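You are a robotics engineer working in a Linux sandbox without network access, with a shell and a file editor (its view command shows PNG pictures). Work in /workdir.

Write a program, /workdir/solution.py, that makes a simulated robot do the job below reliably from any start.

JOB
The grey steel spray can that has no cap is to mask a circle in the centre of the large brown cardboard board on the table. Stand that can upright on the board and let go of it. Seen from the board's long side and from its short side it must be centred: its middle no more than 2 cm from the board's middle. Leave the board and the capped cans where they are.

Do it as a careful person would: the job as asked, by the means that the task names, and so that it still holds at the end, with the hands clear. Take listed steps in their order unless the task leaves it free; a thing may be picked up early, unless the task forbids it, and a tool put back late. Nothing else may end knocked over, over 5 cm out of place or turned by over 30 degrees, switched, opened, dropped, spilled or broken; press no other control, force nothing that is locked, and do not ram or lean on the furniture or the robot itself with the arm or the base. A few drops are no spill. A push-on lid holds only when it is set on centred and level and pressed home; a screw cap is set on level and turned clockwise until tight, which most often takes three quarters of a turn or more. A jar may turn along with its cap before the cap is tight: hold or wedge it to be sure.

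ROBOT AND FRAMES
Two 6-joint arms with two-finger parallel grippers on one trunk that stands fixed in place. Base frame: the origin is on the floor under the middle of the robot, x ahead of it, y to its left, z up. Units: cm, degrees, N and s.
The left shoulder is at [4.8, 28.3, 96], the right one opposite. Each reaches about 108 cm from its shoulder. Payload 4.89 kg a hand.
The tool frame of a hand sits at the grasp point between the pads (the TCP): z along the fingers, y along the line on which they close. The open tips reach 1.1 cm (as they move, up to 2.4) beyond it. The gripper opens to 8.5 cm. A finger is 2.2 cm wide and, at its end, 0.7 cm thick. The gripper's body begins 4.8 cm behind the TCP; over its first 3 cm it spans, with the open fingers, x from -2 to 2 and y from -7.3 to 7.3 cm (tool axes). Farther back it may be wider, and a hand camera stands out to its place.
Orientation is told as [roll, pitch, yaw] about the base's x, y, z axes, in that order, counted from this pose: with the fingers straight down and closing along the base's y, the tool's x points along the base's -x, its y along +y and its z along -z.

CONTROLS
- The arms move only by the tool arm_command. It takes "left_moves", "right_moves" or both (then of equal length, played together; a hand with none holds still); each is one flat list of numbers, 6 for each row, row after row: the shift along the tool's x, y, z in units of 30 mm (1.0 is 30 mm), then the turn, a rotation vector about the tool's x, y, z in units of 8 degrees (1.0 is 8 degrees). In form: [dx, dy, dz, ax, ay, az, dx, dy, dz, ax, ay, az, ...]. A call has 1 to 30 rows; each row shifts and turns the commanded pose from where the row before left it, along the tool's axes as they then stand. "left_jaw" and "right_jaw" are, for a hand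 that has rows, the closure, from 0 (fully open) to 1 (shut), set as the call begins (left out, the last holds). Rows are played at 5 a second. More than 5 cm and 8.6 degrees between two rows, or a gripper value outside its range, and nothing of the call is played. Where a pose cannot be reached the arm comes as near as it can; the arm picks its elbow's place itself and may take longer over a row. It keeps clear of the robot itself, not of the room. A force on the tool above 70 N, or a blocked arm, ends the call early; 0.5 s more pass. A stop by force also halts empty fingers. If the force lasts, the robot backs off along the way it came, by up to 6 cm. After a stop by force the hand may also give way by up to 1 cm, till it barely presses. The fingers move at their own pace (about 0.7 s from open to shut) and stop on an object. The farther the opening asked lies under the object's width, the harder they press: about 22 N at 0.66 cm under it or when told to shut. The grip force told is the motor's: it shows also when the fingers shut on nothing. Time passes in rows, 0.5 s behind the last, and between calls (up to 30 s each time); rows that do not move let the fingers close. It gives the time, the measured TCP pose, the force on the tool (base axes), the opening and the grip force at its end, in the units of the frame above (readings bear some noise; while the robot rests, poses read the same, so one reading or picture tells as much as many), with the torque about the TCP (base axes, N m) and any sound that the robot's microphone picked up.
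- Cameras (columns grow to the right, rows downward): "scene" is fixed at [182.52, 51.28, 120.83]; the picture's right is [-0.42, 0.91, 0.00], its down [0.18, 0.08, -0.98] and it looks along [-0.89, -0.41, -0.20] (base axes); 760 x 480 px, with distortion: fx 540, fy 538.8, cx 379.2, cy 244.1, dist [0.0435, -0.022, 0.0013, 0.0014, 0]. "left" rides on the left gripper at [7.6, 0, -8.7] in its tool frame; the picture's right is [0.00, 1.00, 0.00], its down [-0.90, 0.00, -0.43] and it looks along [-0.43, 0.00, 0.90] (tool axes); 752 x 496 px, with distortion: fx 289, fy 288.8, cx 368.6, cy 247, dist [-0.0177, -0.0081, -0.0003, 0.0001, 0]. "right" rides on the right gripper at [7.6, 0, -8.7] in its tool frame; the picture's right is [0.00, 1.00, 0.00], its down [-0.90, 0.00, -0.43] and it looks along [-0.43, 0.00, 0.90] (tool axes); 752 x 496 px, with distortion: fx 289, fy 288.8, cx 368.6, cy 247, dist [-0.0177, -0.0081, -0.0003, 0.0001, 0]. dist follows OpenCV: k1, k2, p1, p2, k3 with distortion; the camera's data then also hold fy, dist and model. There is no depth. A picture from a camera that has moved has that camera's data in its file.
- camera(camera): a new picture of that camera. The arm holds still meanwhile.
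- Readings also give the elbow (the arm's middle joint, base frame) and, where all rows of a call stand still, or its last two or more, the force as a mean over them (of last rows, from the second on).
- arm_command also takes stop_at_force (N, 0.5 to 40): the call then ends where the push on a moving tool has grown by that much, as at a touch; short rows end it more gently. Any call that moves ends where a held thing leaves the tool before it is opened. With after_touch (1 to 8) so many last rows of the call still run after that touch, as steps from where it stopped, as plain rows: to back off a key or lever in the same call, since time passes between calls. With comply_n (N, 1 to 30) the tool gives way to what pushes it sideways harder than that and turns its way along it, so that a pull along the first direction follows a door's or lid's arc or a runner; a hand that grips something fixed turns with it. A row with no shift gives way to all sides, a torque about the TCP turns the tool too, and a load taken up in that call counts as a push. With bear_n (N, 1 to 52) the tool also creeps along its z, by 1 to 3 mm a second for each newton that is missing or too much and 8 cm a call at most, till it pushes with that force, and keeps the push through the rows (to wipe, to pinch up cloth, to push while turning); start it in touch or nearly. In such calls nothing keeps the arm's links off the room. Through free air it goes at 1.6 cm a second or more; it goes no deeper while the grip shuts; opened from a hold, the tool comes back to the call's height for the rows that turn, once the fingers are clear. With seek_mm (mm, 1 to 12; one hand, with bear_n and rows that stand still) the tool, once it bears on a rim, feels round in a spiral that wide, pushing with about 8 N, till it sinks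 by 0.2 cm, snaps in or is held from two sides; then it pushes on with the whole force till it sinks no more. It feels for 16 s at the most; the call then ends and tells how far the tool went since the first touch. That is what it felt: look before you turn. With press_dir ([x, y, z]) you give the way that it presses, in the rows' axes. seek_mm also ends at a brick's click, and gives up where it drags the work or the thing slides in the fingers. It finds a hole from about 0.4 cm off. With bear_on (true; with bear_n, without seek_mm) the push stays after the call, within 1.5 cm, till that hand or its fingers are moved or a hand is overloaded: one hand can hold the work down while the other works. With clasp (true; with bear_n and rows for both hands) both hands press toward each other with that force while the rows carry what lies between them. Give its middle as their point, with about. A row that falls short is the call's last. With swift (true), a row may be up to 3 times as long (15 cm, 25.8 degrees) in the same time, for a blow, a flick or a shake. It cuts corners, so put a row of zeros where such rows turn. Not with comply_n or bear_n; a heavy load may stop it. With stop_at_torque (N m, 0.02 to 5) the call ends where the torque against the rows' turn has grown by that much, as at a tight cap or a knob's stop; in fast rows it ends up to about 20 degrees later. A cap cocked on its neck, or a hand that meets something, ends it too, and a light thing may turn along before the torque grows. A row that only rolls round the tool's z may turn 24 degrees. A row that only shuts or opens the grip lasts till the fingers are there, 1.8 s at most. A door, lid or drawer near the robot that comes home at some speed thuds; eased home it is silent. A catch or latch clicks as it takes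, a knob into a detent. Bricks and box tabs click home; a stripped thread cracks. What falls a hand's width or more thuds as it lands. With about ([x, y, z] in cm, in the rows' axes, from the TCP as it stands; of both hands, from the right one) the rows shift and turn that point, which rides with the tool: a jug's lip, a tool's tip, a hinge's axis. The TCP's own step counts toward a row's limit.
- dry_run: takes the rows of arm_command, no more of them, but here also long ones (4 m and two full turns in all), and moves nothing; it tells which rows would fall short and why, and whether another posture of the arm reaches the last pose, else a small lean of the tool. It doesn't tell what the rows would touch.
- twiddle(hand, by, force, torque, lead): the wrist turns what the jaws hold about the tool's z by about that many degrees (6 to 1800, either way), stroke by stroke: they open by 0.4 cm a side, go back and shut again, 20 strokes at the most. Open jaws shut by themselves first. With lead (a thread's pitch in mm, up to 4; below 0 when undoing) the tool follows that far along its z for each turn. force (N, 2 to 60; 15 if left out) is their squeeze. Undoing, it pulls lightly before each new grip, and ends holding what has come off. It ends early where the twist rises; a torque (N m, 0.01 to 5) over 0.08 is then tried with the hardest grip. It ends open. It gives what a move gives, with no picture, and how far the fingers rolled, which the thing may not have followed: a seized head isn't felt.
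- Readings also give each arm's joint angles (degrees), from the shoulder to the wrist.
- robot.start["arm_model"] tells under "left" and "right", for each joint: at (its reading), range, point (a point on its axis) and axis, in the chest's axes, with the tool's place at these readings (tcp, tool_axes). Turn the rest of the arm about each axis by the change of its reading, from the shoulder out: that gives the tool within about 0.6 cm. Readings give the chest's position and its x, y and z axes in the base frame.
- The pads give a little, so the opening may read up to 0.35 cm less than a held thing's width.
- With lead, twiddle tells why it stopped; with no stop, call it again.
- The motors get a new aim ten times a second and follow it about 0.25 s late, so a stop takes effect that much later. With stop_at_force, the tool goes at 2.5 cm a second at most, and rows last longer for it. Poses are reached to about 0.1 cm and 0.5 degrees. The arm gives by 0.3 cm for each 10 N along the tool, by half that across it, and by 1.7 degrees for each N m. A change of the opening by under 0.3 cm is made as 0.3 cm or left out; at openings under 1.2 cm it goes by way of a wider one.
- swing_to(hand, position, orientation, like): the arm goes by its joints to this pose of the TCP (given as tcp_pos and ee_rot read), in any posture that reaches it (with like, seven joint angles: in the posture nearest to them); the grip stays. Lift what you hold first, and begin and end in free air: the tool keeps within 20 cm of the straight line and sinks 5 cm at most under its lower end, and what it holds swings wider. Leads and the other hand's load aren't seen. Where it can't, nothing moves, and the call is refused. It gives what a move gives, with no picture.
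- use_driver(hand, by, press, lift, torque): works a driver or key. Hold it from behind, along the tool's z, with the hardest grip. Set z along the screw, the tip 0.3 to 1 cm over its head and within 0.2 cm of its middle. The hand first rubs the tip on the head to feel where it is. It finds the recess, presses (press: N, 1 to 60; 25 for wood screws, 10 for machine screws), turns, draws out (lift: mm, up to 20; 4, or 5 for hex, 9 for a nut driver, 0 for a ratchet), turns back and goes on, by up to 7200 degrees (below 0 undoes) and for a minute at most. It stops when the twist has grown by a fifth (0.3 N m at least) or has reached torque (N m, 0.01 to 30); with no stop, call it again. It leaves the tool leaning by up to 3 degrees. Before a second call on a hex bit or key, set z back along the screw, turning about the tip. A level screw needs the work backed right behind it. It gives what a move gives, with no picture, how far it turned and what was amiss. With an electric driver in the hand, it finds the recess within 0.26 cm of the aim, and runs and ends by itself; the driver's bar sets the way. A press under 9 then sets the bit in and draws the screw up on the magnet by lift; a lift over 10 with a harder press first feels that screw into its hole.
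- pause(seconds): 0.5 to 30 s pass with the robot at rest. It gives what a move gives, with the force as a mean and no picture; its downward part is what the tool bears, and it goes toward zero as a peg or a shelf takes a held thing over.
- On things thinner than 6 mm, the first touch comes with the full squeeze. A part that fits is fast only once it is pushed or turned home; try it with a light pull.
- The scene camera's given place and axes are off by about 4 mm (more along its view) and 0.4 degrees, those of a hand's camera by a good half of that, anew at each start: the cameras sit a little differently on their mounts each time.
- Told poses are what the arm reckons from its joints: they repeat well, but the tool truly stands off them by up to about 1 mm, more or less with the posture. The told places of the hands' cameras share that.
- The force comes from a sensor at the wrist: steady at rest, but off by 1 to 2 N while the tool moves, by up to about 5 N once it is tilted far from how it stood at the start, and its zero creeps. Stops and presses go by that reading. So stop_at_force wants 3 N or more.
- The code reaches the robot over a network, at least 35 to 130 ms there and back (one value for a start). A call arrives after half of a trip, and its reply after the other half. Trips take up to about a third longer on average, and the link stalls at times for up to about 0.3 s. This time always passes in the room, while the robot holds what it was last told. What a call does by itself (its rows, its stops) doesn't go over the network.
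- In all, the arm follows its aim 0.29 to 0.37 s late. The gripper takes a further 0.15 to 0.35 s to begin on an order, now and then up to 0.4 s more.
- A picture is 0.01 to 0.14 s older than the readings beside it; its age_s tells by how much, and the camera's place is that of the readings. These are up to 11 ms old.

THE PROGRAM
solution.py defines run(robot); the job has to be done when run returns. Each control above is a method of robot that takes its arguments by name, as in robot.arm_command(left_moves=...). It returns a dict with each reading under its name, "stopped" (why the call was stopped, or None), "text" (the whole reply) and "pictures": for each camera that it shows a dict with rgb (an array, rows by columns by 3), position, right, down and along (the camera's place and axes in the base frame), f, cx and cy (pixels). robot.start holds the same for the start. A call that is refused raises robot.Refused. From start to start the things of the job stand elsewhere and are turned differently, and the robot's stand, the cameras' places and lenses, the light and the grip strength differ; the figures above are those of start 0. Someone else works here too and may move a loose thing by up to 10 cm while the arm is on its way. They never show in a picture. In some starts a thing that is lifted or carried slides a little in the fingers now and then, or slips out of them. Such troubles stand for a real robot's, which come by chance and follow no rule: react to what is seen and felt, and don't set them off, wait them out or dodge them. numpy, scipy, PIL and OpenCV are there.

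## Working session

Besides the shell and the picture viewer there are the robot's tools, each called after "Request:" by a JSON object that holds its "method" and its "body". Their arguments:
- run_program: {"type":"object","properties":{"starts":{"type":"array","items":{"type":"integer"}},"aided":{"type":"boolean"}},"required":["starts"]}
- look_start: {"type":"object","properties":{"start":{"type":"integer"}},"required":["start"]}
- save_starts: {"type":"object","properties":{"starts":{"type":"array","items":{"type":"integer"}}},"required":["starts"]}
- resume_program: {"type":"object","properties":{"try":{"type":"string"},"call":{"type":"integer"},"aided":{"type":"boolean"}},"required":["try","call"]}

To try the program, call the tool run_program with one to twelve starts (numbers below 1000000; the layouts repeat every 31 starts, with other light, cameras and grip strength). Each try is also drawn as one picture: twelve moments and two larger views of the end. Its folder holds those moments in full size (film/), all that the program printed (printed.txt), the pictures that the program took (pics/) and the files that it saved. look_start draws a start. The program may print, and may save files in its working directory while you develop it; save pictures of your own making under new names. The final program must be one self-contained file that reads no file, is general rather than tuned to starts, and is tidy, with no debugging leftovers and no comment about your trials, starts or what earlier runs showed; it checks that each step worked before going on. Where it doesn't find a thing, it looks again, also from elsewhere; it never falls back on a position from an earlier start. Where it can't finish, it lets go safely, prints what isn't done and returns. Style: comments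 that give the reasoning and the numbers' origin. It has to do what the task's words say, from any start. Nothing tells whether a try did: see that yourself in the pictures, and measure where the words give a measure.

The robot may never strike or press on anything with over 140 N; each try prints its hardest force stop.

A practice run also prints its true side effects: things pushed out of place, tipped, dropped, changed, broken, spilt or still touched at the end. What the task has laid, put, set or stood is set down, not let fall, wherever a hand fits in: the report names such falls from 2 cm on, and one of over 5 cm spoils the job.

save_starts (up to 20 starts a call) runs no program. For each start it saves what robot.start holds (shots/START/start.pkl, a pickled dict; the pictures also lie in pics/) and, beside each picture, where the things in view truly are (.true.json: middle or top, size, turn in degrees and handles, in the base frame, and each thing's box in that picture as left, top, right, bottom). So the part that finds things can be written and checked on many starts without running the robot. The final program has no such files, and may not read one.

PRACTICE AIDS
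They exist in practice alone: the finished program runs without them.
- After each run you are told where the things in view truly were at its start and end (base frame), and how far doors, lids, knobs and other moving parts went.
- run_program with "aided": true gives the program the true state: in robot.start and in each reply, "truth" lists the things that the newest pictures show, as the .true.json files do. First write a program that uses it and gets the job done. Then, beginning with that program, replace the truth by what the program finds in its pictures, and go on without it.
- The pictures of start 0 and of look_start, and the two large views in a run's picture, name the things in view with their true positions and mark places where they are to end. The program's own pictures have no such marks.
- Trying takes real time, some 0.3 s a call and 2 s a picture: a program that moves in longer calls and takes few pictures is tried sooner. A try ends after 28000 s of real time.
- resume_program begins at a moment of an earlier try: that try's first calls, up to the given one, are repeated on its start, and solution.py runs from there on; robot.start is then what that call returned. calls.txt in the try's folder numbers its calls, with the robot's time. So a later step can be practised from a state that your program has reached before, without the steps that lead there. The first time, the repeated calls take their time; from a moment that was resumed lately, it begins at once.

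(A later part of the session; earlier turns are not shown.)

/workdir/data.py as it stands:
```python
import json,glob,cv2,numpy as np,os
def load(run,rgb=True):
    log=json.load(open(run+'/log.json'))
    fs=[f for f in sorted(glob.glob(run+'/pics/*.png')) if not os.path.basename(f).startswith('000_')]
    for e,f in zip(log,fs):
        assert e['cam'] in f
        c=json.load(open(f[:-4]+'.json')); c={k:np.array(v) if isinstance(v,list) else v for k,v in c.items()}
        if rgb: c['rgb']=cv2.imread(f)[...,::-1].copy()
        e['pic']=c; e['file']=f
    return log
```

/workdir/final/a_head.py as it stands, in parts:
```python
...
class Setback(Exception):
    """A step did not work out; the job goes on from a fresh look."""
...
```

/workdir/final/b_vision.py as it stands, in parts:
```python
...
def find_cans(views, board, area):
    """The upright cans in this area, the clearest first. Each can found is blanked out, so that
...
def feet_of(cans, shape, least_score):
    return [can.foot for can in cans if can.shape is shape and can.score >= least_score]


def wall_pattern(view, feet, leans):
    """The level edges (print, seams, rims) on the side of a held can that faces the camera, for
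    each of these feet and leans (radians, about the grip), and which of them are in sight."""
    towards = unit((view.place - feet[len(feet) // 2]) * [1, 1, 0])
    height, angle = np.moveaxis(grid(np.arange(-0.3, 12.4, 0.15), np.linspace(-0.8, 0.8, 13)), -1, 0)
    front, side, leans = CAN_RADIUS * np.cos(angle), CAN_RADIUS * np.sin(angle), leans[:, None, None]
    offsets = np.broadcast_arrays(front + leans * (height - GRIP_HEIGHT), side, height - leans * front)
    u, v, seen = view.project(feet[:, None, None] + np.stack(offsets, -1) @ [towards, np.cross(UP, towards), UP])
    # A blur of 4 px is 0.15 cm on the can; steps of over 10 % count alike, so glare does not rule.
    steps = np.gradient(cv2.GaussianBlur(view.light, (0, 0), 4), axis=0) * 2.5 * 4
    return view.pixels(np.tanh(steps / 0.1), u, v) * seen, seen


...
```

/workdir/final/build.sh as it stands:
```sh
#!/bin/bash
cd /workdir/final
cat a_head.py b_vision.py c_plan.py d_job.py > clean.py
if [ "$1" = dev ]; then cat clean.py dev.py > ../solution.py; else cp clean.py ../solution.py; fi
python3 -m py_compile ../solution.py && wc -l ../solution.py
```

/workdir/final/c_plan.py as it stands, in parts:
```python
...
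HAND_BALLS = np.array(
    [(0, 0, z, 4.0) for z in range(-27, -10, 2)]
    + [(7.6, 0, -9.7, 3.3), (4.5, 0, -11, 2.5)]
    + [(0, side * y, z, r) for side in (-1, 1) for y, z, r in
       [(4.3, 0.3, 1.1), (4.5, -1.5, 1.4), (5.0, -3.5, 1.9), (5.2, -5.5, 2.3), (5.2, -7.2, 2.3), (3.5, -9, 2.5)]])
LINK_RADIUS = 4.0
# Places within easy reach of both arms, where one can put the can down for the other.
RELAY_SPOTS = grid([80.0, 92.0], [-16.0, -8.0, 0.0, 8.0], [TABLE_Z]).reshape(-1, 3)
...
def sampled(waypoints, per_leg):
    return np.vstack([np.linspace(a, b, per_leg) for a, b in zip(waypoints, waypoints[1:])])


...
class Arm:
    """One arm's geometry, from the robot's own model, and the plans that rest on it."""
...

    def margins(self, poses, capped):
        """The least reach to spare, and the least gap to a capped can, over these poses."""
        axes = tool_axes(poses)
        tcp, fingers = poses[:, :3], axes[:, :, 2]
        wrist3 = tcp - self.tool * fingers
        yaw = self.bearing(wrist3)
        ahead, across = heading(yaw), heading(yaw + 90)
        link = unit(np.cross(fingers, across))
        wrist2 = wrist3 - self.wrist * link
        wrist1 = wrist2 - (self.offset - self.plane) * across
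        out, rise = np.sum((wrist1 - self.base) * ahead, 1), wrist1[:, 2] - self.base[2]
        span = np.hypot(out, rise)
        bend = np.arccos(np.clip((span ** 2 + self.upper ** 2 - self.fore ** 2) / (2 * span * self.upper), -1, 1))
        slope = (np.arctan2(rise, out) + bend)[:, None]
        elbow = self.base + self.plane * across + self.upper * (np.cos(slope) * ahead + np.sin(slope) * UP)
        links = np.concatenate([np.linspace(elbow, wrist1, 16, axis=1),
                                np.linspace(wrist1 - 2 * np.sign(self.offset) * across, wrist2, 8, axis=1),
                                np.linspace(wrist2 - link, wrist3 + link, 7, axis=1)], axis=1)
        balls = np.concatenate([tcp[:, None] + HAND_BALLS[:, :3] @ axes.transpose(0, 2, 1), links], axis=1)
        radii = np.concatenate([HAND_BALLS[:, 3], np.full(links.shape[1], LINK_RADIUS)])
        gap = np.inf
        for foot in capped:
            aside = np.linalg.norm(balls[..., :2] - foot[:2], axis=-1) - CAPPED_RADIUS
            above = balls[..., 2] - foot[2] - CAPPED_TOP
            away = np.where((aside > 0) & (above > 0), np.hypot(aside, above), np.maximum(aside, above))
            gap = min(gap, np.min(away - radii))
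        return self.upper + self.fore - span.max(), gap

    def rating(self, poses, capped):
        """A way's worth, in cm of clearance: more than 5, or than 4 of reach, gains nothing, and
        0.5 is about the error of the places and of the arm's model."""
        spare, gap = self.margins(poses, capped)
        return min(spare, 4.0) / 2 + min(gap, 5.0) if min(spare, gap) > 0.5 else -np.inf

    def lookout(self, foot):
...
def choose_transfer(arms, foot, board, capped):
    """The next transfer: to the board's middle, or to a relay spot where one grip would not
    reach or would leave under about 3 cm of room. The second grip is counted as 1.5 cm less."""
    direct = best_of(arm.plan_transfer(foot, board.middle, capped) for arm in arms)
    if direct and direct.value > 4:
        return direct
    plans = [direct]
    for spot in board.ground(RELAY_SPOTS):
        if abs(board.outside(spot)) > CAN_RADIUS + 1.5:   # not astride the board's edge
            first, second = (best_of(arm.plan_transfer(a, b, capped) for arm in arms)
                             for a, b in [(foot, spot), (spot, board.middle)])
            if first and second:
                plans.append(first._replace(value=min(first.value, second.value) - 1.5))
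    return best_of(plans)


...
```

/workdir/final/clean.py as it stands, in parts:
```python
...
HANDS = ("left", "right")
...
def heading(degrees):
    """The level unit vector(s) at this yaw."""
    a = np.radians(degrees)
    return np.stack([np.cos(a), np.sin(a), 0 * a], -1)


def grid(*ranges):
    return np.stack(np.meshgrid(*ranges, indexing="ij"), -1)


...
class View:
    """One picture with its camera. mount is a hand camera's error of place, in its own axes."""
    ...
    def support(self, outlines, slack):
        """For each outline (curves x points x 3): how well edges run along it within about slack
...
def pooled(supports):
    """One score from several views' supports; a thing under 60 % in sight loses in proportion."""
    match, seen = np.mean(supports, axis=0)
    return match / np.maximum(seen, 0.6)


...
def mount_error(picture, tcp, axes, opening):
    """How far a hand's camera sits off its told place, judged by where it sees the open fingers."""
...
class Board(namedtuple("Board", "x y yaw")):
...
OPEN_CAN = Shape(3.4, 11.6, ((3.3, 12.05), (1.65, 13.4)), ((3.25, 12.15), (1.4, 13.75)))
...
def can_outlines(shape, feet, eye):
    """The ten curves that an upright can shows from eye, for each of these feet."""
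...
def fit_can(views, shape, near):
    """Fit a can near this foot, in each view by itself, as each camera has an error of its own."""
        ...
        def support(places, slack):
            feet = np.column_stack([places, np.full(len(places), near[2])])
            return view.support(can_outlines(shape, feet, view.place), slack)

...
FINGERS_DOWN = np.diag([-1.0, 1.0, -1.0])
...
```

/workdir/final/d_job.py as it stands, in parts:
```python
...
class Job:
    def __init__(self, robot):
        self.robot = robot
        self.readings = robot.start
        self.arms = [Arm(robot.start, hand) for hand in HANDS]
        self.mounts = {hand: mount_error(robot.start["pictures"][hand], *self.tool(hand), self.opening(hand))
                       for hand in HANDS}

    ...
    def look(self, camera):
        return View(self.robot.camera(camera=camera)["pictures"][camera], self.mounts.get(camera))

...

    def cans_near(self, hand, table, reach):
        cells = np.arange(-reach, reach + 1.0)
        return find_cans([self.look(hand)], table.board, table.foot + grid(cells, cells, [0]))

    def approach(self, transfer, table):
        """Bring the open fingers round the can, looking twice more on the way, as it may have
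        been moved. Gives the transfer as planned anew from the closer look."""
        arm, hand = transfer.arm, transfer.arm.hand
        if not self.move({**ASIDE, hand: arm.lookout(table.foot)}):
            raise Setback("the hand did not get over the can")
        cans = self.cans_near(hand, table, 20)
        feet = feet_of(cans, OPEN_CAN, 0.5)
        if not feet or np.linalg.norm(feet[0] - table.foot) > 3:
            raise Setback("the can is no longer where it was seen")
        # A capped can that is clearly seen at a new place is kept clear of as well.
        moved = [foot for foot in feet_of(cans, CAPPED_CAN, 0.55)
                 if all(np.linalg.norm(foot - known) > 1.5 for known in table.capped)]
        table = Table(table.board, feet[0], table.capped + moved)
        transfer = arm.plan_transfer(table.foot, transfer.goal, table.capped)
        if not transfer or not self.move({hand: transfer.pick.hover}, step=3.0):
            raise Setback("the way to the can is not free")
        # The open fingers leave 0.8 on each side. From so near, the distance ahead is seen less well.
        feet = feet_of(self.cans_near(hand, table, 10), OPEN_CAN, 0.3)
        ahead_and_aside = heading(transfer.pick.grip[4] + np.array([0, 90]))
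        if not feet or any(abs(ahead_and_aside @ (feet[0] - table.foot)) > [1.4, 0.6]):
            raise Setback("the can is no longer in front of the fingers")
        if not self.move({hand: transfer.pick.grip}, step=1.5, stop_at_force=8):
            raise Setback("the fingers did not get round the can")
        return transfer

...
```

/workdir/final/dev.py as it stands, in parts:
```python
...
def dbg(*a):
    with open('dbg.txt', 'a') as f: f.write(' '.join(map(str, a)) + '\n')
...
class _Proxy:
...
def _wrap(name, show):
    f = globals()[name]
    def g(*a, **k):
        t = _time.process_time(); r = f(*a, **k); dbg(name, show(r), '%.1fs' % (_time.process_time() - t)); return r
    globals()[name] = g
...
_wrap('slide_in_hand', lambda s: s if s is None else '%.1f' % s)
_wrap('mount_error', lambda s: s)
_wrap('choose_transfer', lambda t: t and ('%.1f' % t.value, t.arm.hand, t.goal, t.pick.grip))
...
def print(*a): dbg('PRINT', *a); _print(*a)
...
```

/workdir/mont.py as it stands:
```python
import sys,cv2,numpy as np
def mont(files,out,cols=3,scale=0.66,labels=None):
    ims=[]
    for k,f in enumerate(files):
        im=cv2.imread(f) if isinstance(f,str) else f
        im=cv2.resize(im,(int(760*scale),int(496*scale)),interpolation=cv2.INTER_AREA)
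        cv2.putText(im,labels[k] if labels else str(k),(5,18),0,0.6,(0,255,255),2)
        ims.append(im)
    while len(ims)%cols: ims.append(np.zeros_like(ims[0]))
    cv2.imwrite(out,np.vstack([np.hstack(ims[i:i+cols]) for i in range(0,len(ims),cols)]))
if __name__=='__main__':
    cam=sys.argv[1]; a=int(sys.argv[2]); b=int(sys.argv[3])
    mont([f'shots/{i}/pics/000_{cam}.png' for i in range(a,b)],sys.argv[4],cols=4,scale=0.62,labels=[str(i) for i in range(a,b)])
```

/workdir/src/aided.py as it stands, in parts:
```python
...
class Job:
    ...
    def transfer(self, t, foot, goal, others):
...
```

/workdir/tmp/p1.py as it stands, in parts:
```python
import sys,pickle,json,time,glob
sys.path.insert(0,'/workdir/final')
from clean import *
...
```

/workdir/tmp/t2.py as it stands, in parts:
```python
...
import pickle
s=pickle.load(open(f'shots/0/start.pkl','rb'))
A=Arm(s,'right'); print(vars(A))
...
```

```bash
cd /workdir && python3 - <<'EOF'
from data import load
from mont import mont
L=load('runs/008_start2',rgb=False); f=[e['file'] for e in L if e['stage']=='cans_near']
L0=load('runs/008_start0',rgb=False); g=[e['file'] for e in L0 if e['stage']=='cans_near']
c=[e['file'] for e in L0 if e['stage']=='carry']
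mont([f[5],f[7],f[9],f[19],g[1],c[0]],'tmp/a.png',cols=3,scale=0.7,labels=['2 ok','2 miss','2 miss','2 ok','0 hover','0 grip'])
EOF
grep -n 'cmd' runs/008_start0/dbg.txt | head -14 | cut -c1-220; ls runs/008_start0/film
```

```text
3:  cmd t=3.1  ('l', [69.98, 4.04, 135.98], [-0.1, -28.0, -34.8], 'F', [-0.6, 0.4, -0.5], 8.53, 0.1) ('r', [70.04, -52.02, 135.95], [0.2, -25.9, 17.8], 'F', [0.7, 0.6, 0.7], 8.53, 0.0)  
6:  cmd t=6.2  ('l', [60.1, 28.0, 140.1], [-0.1, -19.9, -8.2], 'F', [-0.1, -0.4, -0.5], 8.53, 0.0) ('r', [61.89, -11.96, 137.87], [-0.4, -25.4, -4.8], 'F', [1.2, -1.1, 0.9], 8.53, 0.2)  
13:  cmd t=19.5  ('l', [57.95, 56.03, 134.03], [0.2, -21.8, -35.1], 'F', [-0.4, 0.3, 0.0], 8.53, 0.1) ('r', [93.97, -35.82, 115.89], [0.3, -24.8, -5.0], 'F', [1.5, 0.2, 1.3], 8.53, 0.1)  
16:  cmd t=22.1  ('r', [104.22, -36.67, 105.02], [0.2, -54.9, -10.2], 'F', [1.3, -0.2, 3.2], 8.53, 0.1)  
19:  cmd t=28.3 {'stop_at_force': 8} ('r', [110.26, -37.68, 95.01], [-0.1, -55.0, -9.9], 'F', [1.5, 0.2, 2.6], 8.53, 0.0)  
20:  cmd t=30.4 {'right_jaw': 0.4} ('r', [110.26, -37.68, 94.97], [0.0, -55.0, -9.9], 'F', [1.4, 0.8, 3.4], 6.85, 21.8)  
22:  cmd t=32.0  ('r', [110.13, -37.62, 98.58], [-0.1, -55.1, -9.9], 'F', [1.3, 0.5, 3.2], 6.89, 14.9)  
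25:  cmd t=33.8 {'stop_at_force': 4} ('r', [110.12, -37.61, 98.59], [-0.1, -55.1, -9.9], 'F', [2.2, 0.0, 3.8], 6.89, 22.2) stopped in row 4 (right hand): the force on the tool changed by as much as was asked; the command
26:  cmd t=36.3 {'right_jaw': 0} ('r', [110.12, -37.61, 98.59], [-0.1, -55.1, -9.9], 'F', [1.7, 0.2, 2.3], 8.53, 0.0)  
27:  cmd t=37.8  ('r', [107.61, -37.13, 104.91], [-0.1, -55.1, -9.9], 'F', [2.1, -0.1, 2.5], 8.53, 0.1)  
28:  cmd t=39.8  ('r', [93.93, -36.21, 116.09], [-0.1, -25.1, -5.1], 'F', [1.3, -0.1, 0.5], 8.53, 0.1)  
30:  cmd t=43.3  ('l', [70.01, 3.99, 136.0], [0.0, -27.6, -34.8], 'F', [-0.4, 0.6, -1.0], 8.53, 0.1) ('r', [70.15, -52.02, 136.01], [0.1, -25.9, 18.3], 'F', [0.1, 0.3, 1.1], 8.53, 0.1)  
33:  cmd t=46.4  ('l', [60.05, 28.09, 139.82], [-0.1, -20.4, -8.1], 'F', [-0.2, -0.2, -0.4], 8.53, 0.0) ('r', [62.0, -12.01, 137.93], [-0.1, -25.1, -4.9], 'F', [0.7, 0.1, 0.5], 8.53, 0.1)  
40:  cmd t=58.5  ('l', [57.98, 55.98, 134.02], [-0.2, -21.9, -34.7], 'F', [-0.8, -0.7, -0.8], 8.53, 0.0) ('r', [93.95, -36.19, 116.02], [0.0, -25.1, -4.9], 'F', [0.7, 0.2, 1.4], 8.53, 0.0)  
00_0s.png
01_19s.png
02_40s.png
03_47s.png
04_73s.png
05_90s.png
06_118s.png
07_142s.png
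08_164s.png
09_178s.png
10_210s.png
11_237s.png
```

View /workdir/tmp/a.png

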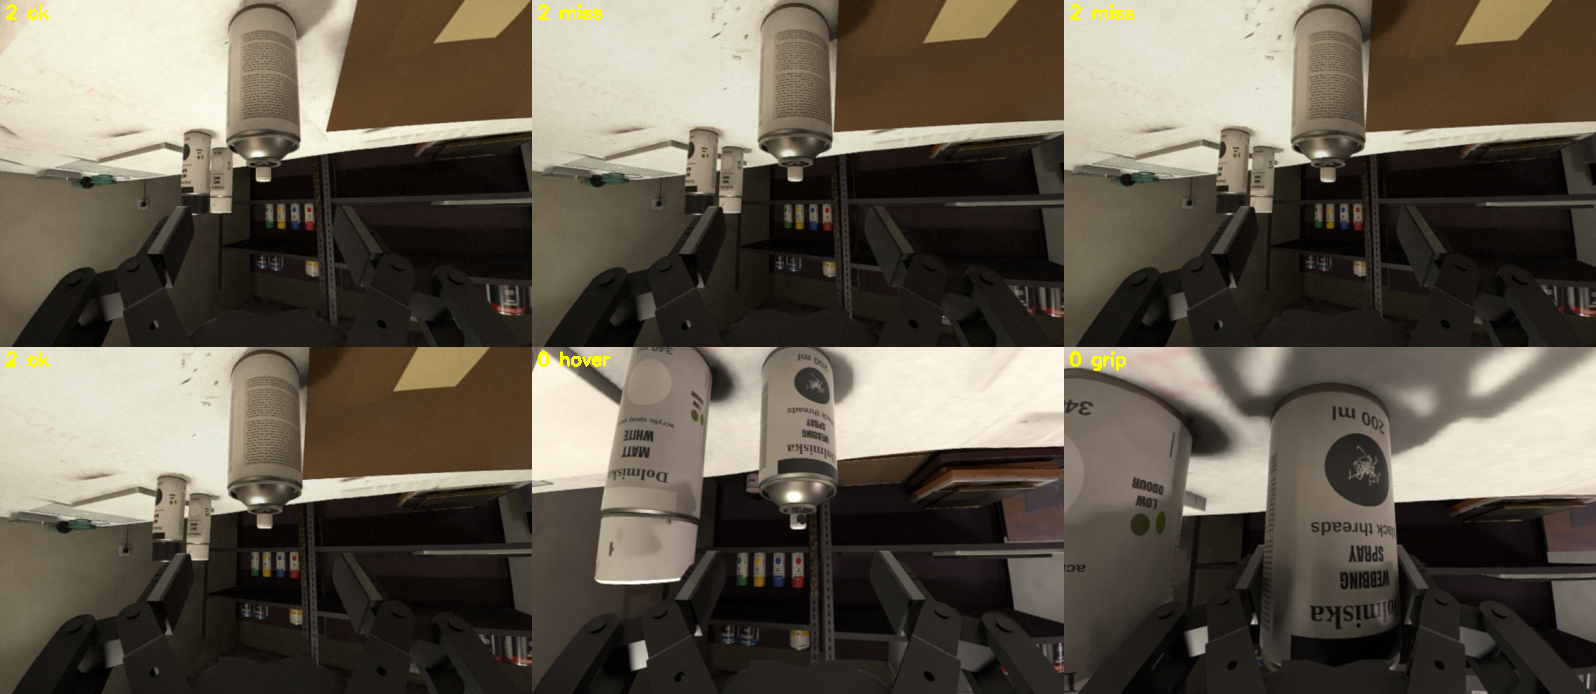

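```bash
cd /workdir && cat > tmp/p2.py <<'EOF'
import sys,pickle,json,time,glob
sys.path.insert(0,'/workdir/final'); sys.path.insert(0,'/workdir')
import clean
from clean import *
from data import load
np.set_printoptions(precision=2,suppress=True,linewidth=200)
s=pickle.load(open('shots/0/start.pkl','rb')); A=Arm(s,'right')
print(A.base,A.upper,A.fore,A.offset,A.plane,A.wrist,A.tool)
src=open('final/c_plan.py').read()
import types
code=src[src.index('    def margins'):src.index('    def rating')].replace('return self.upper + self.fore - span.max(), gap','return balls,radii,away-radii')
ns=dict(vars(clean)); exec('class X:\n'+code,ns)
for nm,P,bl in [('first',[[104.22,-36.67,105.02,55,-10.2],[110.26,-37.68,95,55,-9.9]],[93.5,-45,86]),('first end',[[110.26,-37.68,95,55,-9.9]]*2,[94.3,-45,86]),('second',[[110.5,-37.6,95,60,-14.9]]*2,[94.7,-45.1,86])]:
    b,r,g=ns['X'].margins(A,sampled(np.array(P,float),5),[np.array(bl)])
    for i in range(5): k=np.argmin(g[i]); print(nm,i,k-len(HAND_BALLS),b[i,k],r[k],'%.2f'%g[i,k])
print(b[0,len(HAND_BALLS):])
L=load('runs/008_start2'); e=[e for e in L if e['stage']=='cans_near'][7]
v=View(e['pic'],np.array([-0.2,-0.23,-0.1])); foot=np.array([82.49,-12.33,86]); c=np.arange(-4,5.)
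feet=(foot+grid(c,c,[0])).reshape(-1,3)
print(pooled([v.support(can_outlines(OPEN_CAN,feet,v.place),.5)]).reshape(9,9)); print(fit_can([v],OPEN_CAN,foot))
EOF
python3 tmp/p2.py; grep -n 'cmd' runs/008_start0/dbg.txt | sed -n 15,20p | cut -c1-220; python3 -c "
import cv2,glob
from mont import mont
mont(sorted(glob.glob('runs/008_start0/film/*.png'))[:6],'tmp/a.png',cols=3,scale=.7)"
```

```text
[  6.   -42.01  95.99] 42.50373506660003 39.19760234435703 13.404642000000006 0.697218000000003 9.995107999999998 24.206389
first 0 -9 [ 98.87 -40.99 108.17] 2.3 2.02
first 1 -8 [ 99.01 -41.   106.64] 2.3 1.39
first 2 -8 [100.53 -41.27 104.14] 2.3 2.36
first 3 -17 [ 96.65 -35.3  106.11] 4.0 2.93
first 4 18 [ 84.28 -44.37 100.71] 4.0 1.94
first end 0 -18 [ 96.54 -35.29 104.75] 4.0 2.67
first end 1 -18 [ 96.54 -35.29 104.75] 4.0 2.67
first end 2 -18 [ 96.54 -35.29 104.75] 4.0 2.67
first end 3 -18 [ 96.54 -35.29 104.75] 4.0 2.67
first end 4 -18 [ 96.54 -35.29 104.75] 4.0 2.67
second 0 15 [ 84.61 -44.69  98.5 ] 4.0 2.79
second 1 15 [ 84.61 -44.69  98.5 ] 4.0 2.79
second 2 15 [ 84.61 -44.69  98.5 ] 4.0 2.79
second 3 15 [ 84.61 -44.69  98.5 ] 4.0 2.79
second 4 15 [ 84.61 -44.69  98.5 ] 4.0 2.79
[[ 46.69 -43.06 108.26]
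 [ 49.21 -43.17 107.61]
 [ 51.74 -43.28 106.96]
 [ 54.27 -43.38 106.31]
 [ 56.8  -43.49 105.66]
 [ 59.33 -43.6  105.01]
 [ 61.86 -43.71 104.36]
 [ 64.39 -43.82 103.71]
 [ 66.91 -43.93 103.05]
 [ 69.44 -44.04 102.4 ]
 [ 71.97 -44.14 101.75]
 [ 74.5  -44.25 101.1 ]
 [ 77.03 -44.36 100.45]
 [ 79.56 -44.47  99.8 ]
 [ 82.09 -44.58  99.15]
 [ 84.61 -44.69  98.5 ]
 [ 84.53 -46.69  98.5 ]
 [ 84.62 -44.59  98.5 ]
 [ 84.71 -42.49  98.5 ]
 [ 84.8  -40.39  98.5 ]
 [ 84.89 -38.29  98.5 ]
 [ 84.98 -36.19  98.5 ]
 [ 85.07 -34.09  98.5 ]
 [ 85.16 -31.99  98.5 ]
 [ 84.65 -31.97  97.64]
 [ 85.67 -32.01  99.36]
 [ 86.68 -32.06 101.08]
 [ 87.7  -32.1  102.8 ]
 [ 88.72 -32.14 104.52]
 [ 89.73 -32.19 106.24]
 [ 90.75 -32.23 107.96]]
[[-0.06  0.17  0.06  0.04  0.16  0.18  0.01 -0.07  0.04]
 [ 0.15  0.12  0.01  0.18  0.34  0.    0.08 -0.05  0.18]
 [ 0.16  0.07  0.14  0.28  0.26  0.32  0.06  0.1   0.23]
 [ 0.13  0.25  0.3   0.27  0.32  0.31  0.08  0.23  0.24]
 [ 0.23  0.31  0.27  0.2   0.27  0.05  0.09  0.19  0.22]
 [ 0.18  0.21  0.17  0.12  0.08  0.13  0.04  0.06  0.18]
 [ 0.17  0.15  0.11  0.09  0.2   0.21 -0.03 -0.04  0.15]
 [ 0.13  0.12  0.03  0.07  0.2   0.08 -0.05 -0.07  0.17]
 [ 0.04  0.12  0.03  0.12  0.18  0.03 -0.08 -0.07  0.14]]
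Can(score=np.float64(0.7319930934984153), shape=Shape(radius=3.4, wall=11.6, cone=((3.3, 12.05), (1.65, 13.4)), rings=((3.25, 12.15), (1.4, 13.75))), foot=array([ 82.49, -12.26,  86.  ]), fits=array([[ 82.49, -12.26,  86.  ]]))
43:  cmd t=61.4  ('r', [104.56, -36.02, 104.99], [-0.2, -59.8, -15.1], 'F', [1.3, 0.6, 2.6], 8.53, 0.0)  
46:  cmd t=67.5 {'stop_at_force': 8} ('r', [110.46, -37.64, 94.9], [0.1, -60.0, -15.1], 'F', [1.6, -0.3, 3.4], 8.53, 0.0)  
47:  cmd t=69.6 {'right_jaw': 0.4} ('r', [110.46, -37.63, 94.88], [0.1, -60.0, -15.1], 'F', [1.7, -0.3, 3.4], 6.85, 21.9)  
49:  cmd t=71.0  ('r', [110.46, -37.69, 98.47], [0.1, -59.9, -15.1], 'F', [1.5, -0.6, -0.2], 6.85, 21.7)  
52:  cmd t=73.3  ('r', [106.33, -34.76, 98.49], [0.2, -60.2, -12.3], 'F', [1.4, 0.1, 0.1], 6.85, 21.7)  
55:  cmd t=75.2  ('r', [102.23, -31.94, 98.69], [-0.3, -60.3, -9.5], 'F', [2.6, -1.3, 5.0], 6.85, 21.9)  
```

View /workdir/tmp/a.png

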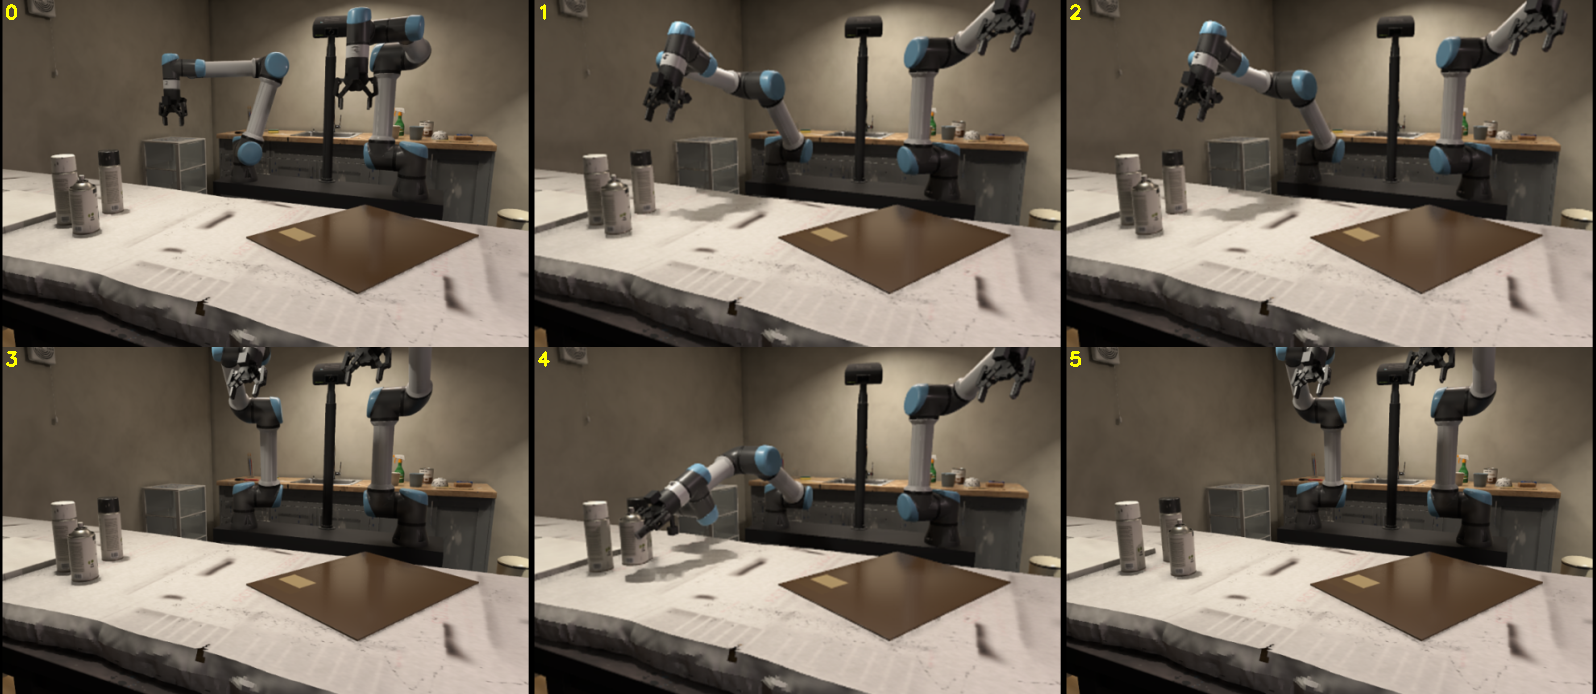

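```bash
cd /workdir && grep -h 'LOOK\|plan' runs/005_start0/dbg.txt | head -12 | cut -c1-200; grep -h 'move right' runs/005_start0/dbg.txt | head -6 | cut -c1-150;  grep -h 'LOOK\|plan' runs/004_start0/dbg.txt | head -10 | cut -c1-200; cat > tmp/p3.py <<'EOF'
import sys,pickle,json
sys.path.insert(0,'/workdir/final'); sys.path.insert(0,'/workdir')
from clean import *
from data import load
np.set_printoptions(precision=2,suppress=True,linewidth=200)
s=pickle.load(open('shots/0/start.pkl','rb')); m=s['arm_model']['right']
def fk(q):
    P=np.vstack([m['point'],[m['tcp']]]).astype(float); A=np.array(m['axis'],float)
    for j in range(7):
        R=Rotation.from_rotvec(A[j]*np.radians(q[j]-m['at'][j])); P[j+1:]=P[j]+R.apply(P[j+1:]-P[j]); A[j:]=R.apply(A[j:])
    return P+s['chest position'],A
for r,st in(('runs/008_start0','carry'),('runs/005_start0','grippedright')):
  L=load(r,rgb=False)
  for e in [e for e in L if e['stage']==st][:3]:
    P,A=fk(e['now']['right_joint angles']); print(r,e['now']['right_joint angles'],e['now']['right_tcp_pos'],e['now']['right_elbow'],e['T']['cap0']['centre'],e['T']['cap0']['tilt']); print(P[3:].ravel())
EOF
python3 tmp/p3.py; ls runs/005_start0/pics | head -40
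```

```text
LOOK survey 4.7 [110.4, -37.4, 92.9] 0 [83.6, 34.9, 86.2] []
plan 3.8667309447649627 right (65, 1.0, np.float64(-4.841374534012998)) (65, 1.0, np.float64(42.696756426387026))
LOOK lookoutright 8.1 [110.4, -37.4, 92.9] 0 [83.6, 34.9, 86.2] [[93.5, -45.0, 103.4], [107.0, -48.5, 103.4]]
LOOK preright 10.3 [110.4, -37.4, 92.9] 0 [83.6, 34.9, 86.2] [[93.5, -45.0, 103.4], [107.0, -48.5, 103.4]]
LOOK graspright 12.7 [110.4, -37.4, 92.9] 0 [83.6, 34.9, 86.2] [[93.5, -45.0, 103.4], [107.0, -48.5, 103.4]]
LOOK grippedright 14.9 [110.4, -37.3, 92.9] 0 [83.6, 34.9, 86.2] [[93.5, -45.0, 103.4], [107.0, -48.5, 103.4]]
LOOK heldright 27.1 [83.7, 35.2, 95.0] 0 [83.6, 34.9, 86.2] [[93.5, -45.0, 103.4], [107.0, -48.5, 103.4]]
LOOK downright 30.9 [83.6, 35.2, 93.3] 0 [83.6, 34.9, 86.2] [[93.5, -45.0, 103.4], [107.0, -48.5, 103.4]]
LOOK afterright 35.0 [83.7, 35.2, 93.3] 0 [83.6, 34.9, 86.2] [[93.5, -45.0, 103.4], [107.0, -48.5, 103.4]]
LOOK survey 40.7 [83.7, 35.2, 93.3] 0 [83.6, 34.9, 86.2] [[93.5, -45.0, 103.4], [107.0, -48.5, 103.4]]
move right 1.6 [ 38.5 -62.  125.    0.    0. ] err [ 0.01  0.08 -0.04] F [0.8, -0.9, -0.7] w 8.53 0.1 None None
move right 4.7 [ 62. -26. 136.  22.   8.] err [-0.04  0.01  0.09] F [-0.1, 0.3, 0.7] w 8.53 0.1 None None
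move right 8.1 [ 94.  -36.  116.   25.   -4.8] err [ 0.02  0.01 -0.1 ] F [1.1, -0.4, 0.6] w 8.53 0.0 None None
move right 10.3 [103.4 -36.8 105.5  65.   -4.8] err [-0.05  0.01  0.16] F [1.1, -0.3, 3.8] w 8.53 0.1 None None
move right 12.7 [109.4 -37.3  95.5  65.   -4.8] err [-0.04 -0.02 -0.09] F [1.1, 0.2, 3.8] w 8.53 0.0 None None
move right 16.6 [109.4 -37.3  98.5  65.   -4.8] err [ 0.04  0.02 -0.07] F [1.2, -0.1, 0.4] w 6.85 21.9 None None
runs/008_start0 [-3.8, 70.9, 0.0, 32.7, 158.5, 95.0, 3.5] [110.26, -37.68, 94.97] [46.09, -44.01, 109.89] [94.3, -45.0, 103.5] 2
[ 46.12 -43.97 109.9   84.14 -46.5  100.69  84.98 -33.82 100.69  98.8  -35.62 103.13 110.27 -37.62  95.01]
runs/008_start0 [-3.8, 68.7, 0.0, 31.8, 155.4, 95.1, 3.5] [110.13, -37.62, 98.58] [45.61, -43.89, 111.41] [93.9, -45.0, 103.5] 1
[ 45.56 -43.93 111.43  84.02 -46.49 104.29  84.86 -33.81 104.29  98.67 -35.63 106.74 110.14 -37.66  98.61]
runs/008_start0 [-2.5, 73.2, 0.0, 31.4, 164.0, 100.8, 6.4] [110.46, -37.63, 94.88] [46.71, -43.1, 108.31] [94.7, -45.1, 103.4] 0
[ 46.68 -43.08 108.28  84.58 -44.74  98.4   85.14 -32.04  98.4   98.59 -34.52 102.   110.47 -37.7   94.91]
runs/005_start0 [-4.9, 69.8, 0.0, 41.4, 176.3, 90.0, -0.1] [109.35, -37.35, 95.43] [45.78, -44.69, 110.69] [93.5, -45.0, 103.4] 0
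[ 45.81 -44.71 110.67  82.22 -47.84  96.5   83.3  -35.18  96.5   96.54 -36.32 101.35 109.37 -37.42  95.38]
000_left.json
000_left.png
000_right.json
000_right.png
000_scene.json
000_scene.png
003_left.json
003_left.png
004_right.json
004_right.png
005_scene.json
005_scene.png
007_right.json
007_right.png
008_left.json
008_left.png
011_right.json
011_right.png
013_right.json
013_right.png
015_right.json
015_right.png
021_right.json
021_right.png
022_left.json
022_left.png
023_scene.json
023_scene.png
025_right.json
025_right.png
029_right.json
029_right.png
033_left.json
033_left.png
034_right.json
034_right.png
035_scene.json
035_scene.pnggrep: runs/004_start0/dbg.txt: No such file or directory
```

```bash
cd /workdir && cat > tmp/h.py <<'EOF'
import sys,pickle,json,glob,os,time
sys.path.insert(0,'/workdir/final'); sys.path.insert(0,'/workdir')
import clean
from clean import *
from data import load
np.set_printoptions(precision=2,suppress=True,linewidth=200)
def mounts(r):
    n=r.split('start')[1]
    if os.path.exists(f'shots/{n}/start.pkl'):
        s=pickle.load(open(f'shots/{n}/start.pkl','rb'))
        return {h:mount_error(s['pictures'][h],np.array(s[h+'_tcp_pos']),Rotation.from_euler('xyz',s[h+'_ee_rot'],degrees=True).as_matrix()@FINGERS_DOWN,s[h+'_gripper_width']) for h in HANDS}
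    l=[np.array(x.split('[')[1].split(']')[0].split(),float) for x in open(r+'/dbg.txt') if x.startswith('mount_error')]
    return dict(zip(HANDS,l))
def tru(e):
    c=e['T']['webbing spray can']; b=e['T']['cardboard backing board']
    return np.array([*c['centre'][:2],c['foot_top_z'][0]]),Board(*b['centre'][:2],b['yaw'])
def close(pat):
    for r in sorted(glob.glob(pat)):
        L=load(r); M=mounts(r)
        for e in L:
            h=e['cam']
            if h=='scene' or not (e['stage'] in('cans_near','approach','still_there','pre'+h,'lookout'+h)): continue
            yield r,('hover' if e['now'][h+'_tcp_pos'][2]<110 else 'lookout'),e,View(e['pic'],M[h]),heading(e['now'][h+'_ee_rot'][2]+np.array([0,90]))
EOF
cat > tmp/p4.py <<'EOF'
from h import *
R=[]
for r,st,e,v,F in close('runs/00[5678]*'):
    if st!='hover': continue
    foot,B=tru(e); row=[]
    for step,slack in((.3,.2),(.3,.1)):
        c=np.arange(-9,9.01,step); feet=(foot+np.random.uniform(-.3,.3,3)*[1,1,0]+grid(c,c,[0])).reshape(-1,3)
        sc=v.support(can_outlines(OPEN_CAN,feet,v.place),slack)[0]
        k=np.argmax(sc); d=(feet-foot)@F.T; far=(abs(d[:,0])>1.6)|(abs(d[:,1])>.8)
        can=fit_can([v],OPEN_CAN,feet[k])
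        row+=[sc[~far].max(),sc[far].max(),can.score,*F@(can.foot-foot)]
    R.append(row)
    if row[0]-row[1]<.12 or abs(row[3])>.6: print(r,np.array(row))
R=np.array(R); print(len(R),R.min(0),R.mean(0),R.max(0),sep='\n')
EOF
python3 tmp/p4.py
```

```text
runs/005_start0 [ 0.44  0.42  0.4  -0.78 -0.22  0.33  0.37  0.38  1.9  -0.76]
runs/005_start23 [0.53 0.34 0.62 0.88 0.17 0.53 0.32 0.7  0.56 0.14]
runs/006_start23 [0.56 0.37 0.68 0.63 0.11 0.58 0.36 0.67 0.77 0.11]
runs/007_start16 [ 0.46  0.39  0.62  0.16 -0.05  0.52  0.35  0.64  0.14 -0.05]
runs/007_start17 [ 0.47  0.4   0.61  0.45  0.09  0.52  0.31  0.58  0.66 -0.13]
runs/008_start0 [ 0.46  0.41  0.46 -0.52 -0.25  0.41  0.35  0.44 -0.51 -0.26]
runs/008_start0 [ 0.42  0.42  0.34  2.16 -0.69  0.38  0.36  0.37 -0.71 -0.31]
runs/008_start0 [ 0.45  0.42  0.45 -0.33 -0.21  0.41  0.34  0.42  1.23 -0.15]
runs/008_start17 [ 0.45  0.4   0.52  0.81  0.03  0.53  0.3   0.56  0.62 -0.13]
runs/008_start23 [ 0.54  0.55  0.49  1.44 -0.05  0.52  0.44  0.59  0.85  0.04]
49
[ 0.42  0.26  0.34 -0.78 -0.69  0.33  0.22  0.37 -0.71 -0.76]
[ 0.61  0.37  0.7   0.1  -0.05  0.64  0.3   0.7   0.11 -0.04]
[0.84 0.55 0.83 2.16 0.17 0.83 0.44 0.83 1.9  0.14]
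```

```bash
cd /workdir/final && python3 - <<'EOF'
def sub(f,a,b):
    s=open(f).read(); assert s.count(a)==1,(f,a,s.count(a)); open(f,'w').write(s.replace(a,b))
sub('b_vision.py','''def wall_pattern(''','''def stands_ready(view, foot, yaw):
    """Whether a close view shows the can where fingers that come along yaw would get round it:
    they leave 0.8 on each side and a little more ahead. No place within the 10 cm by which it
    may have been moved is to fit better by as much as one of the outline's ten curves."""
    cells = np.arange(-10, 10.1, 0.3)
    shifts = grid(cells, cells, [0]).reshape(-1, 3)
    scores = view.support(can_outlines(OPEN_CAN, foot + shifts, view.place), 0.1)[0]
    within = np.all(abs(shifts @ heading(yaw + np.array([0, 90])).T) < [1.3, 0.6], axis=1)
    return scores[within].max() > max(0.3, scores.max() - 0.1)


def wall_pattern(''')
sub('c_plan.py','''LINK_RADIUS = 4.0
''','''# The forearm and the wrist's links, taken as thick as the widest joint housing among them.
LINK_RADIUS = 6.8
''')
sub('c_plan.py','''        """A way's worth, in cm of clearance: more than 5, or than 4 of reach, gains nothing, and
        0.5 is about the error of the places and of the arm's model."""
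        spare, gap = self.margins(poses, capped)
        return min(spare, 4.0) / 2 + min(gap, 5.0) if min(spare, gap) > 0.5 else -np.inf
''','''        """A way's worth, 9 at best. The first 2 cm of room count double; more than 5 cm of it, or
        than 4 cm of reach, gains nothing. The places and the model are good to about 0.5 cm."""
        spare, gap = self.margins(poses, capped)
        if spare < 0.5 or gap < -0.5:
            return -np.inf
        return min(gap, 2.0) + min(gap, 5.0) + min(spare, 4.0) / 2
''')
sub('c_plan.py','''    reach or would leave under about 3 cm of room. The second grip is counted as 1.5 cm less."""''','''    reach or would leave under about 3 cm of room (a value of 6). A second grip costs 1.5."""''')
sub('c_plan.py','direct.value > 4:','direct.value > 6:')
sub('d_job.py','''    def cans_near(self, hand, table, reach):
        cells = np.arange(-reach, reach + 1.0)
        return find_cans([self.look(hand)], table.board, table.foot + grid(cells, cells, [0]))

''','')
sub('d_job.py','''        cans = self.cans_near(hand, table, 20)
''','''        cells = np.arange(-20.0, 21)
        cans = find_cans([self.look(hand)], table.board, table.foot + grid(cells, cells, [0]))
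''')
sub('d_job.py','''        # The open fingers leave 0.8 on each side. From so near, the distance ahead is seen less well.
        feet = feet_of(self.cans_near(hand, table, 10), OPEN_CAN, 0.3)
        ahead_and_aside = heading(transfer.pick.grip[4] + np.array([0, 90]))
        if not feet or any(abs(ahead_and_aside @ (feet[0] - table.foot)) > [1.4, 0.6]):
            raise Setback("the can is no longer in front of the fingers")
''','''        # A place that was doubted before and has now been found anew needs no second doubt.
        confirmed = np.linalg.norm(table.foot - self.doubted) < 0.6
        if not confirmed and not stands_ready(self.look(hand), table.foot, transfer.pick.grip[4]):
            self.doubted = table.foot
            raise Setback("the can is no longer in front of the fingers")
''')
sub('d_job.py','''        self.arms = [Arm(robot.start, hand) for hand in HANDS]
''','''        self.arms = [Arm(robot.start, hand) for hand in HANDS]
        self.doubted = np.full(3, np.inf)
''')
sub('dev.py',"_wrap('mount_error'","_wrap('stands_ready', lambda s: s)\n_wrap('mount_error'")
EOF
./build.sh dev; cd ..; cat > tmp/p4.py <<'EOF'
from h import *
R=[]; rng=np.random.default_rng(0)
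for r,st,e,v,F in close('runs/00[5678]*'):
    if st!='hover': continue
    foot,B=tru(e); yaw=e['now'][e['cam']+'_ee_rot'][2]
    row=[np.mean([stands_ready(v,foot+[rng.uniform(-.1,.6),rng.uniform(-.35,.35)]@F,yaw) for _ in range(4)])]
    for d in (2,3,5,8): row.append(np.mean([stands_ready(v,foot+d*heading(a),yaw) for a in range(0,360,45)]))
    R.append(row)
    if row[0]<1: print(r,row)
print(np.mean(R,0))
s=pickle.load(open('shots/0/start.pkl','rb')); arms=[Arm(s,h) for h in HANDS]
for foot,caps,b in [([110.4,-37.4,86],[[93.5,-45,86],[107,-48.5,86]],(83.6,34.9,152)),([110.86,-37.75,86],[[93.17,-44.72,86],[107,-48.5,86]],(83.9,35.1,152))]:
    caps=list(np.array(caps)); t=choose_transfer(arms,np.array(foot),Board(*b),caps); print(t.value,t.goal,t.pick,t.arm.margins(sampled([t.pick.hover,t.pick.grip],8),caps),t.arm.margins(t.way,caps))
EOF
python3 tmp/p4.py
```

```text
763 ../solution.py
[1.   0.04 0.01 0.   0.  ]
2.110801930697632 [83.6 34.9 86.4] Reach(value=np.float64(2.110801930697632), short=1.0, hover=array([107.41, -37.15, 105.  ,  65.  ,  -4.84]), grip=array([109.4 , -37.32,  95.  ,  65.  ,  -4.84])) (np.float64(5.2252293595812915), np.float64(0.8804009653488158)) (np.float64(0.573452650973735), np.float64(0.8804009653488158))
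-0.6584558808191314 [ 80. -16.  86.] Reach(value=np.float64(0.8415441191808686), short=1.0, hover=array([103.89, -37.14, 105.  ,  65.  ,  -5.01]), grip=array([109.86, -37.66,  95.  ,  65.  ,  -5.01])) (np.float64(4.776777397566391), np.float64(0.04577205959043429)) (np.float64(4.688949718713488), np.float64(0.049467118570465374))
```

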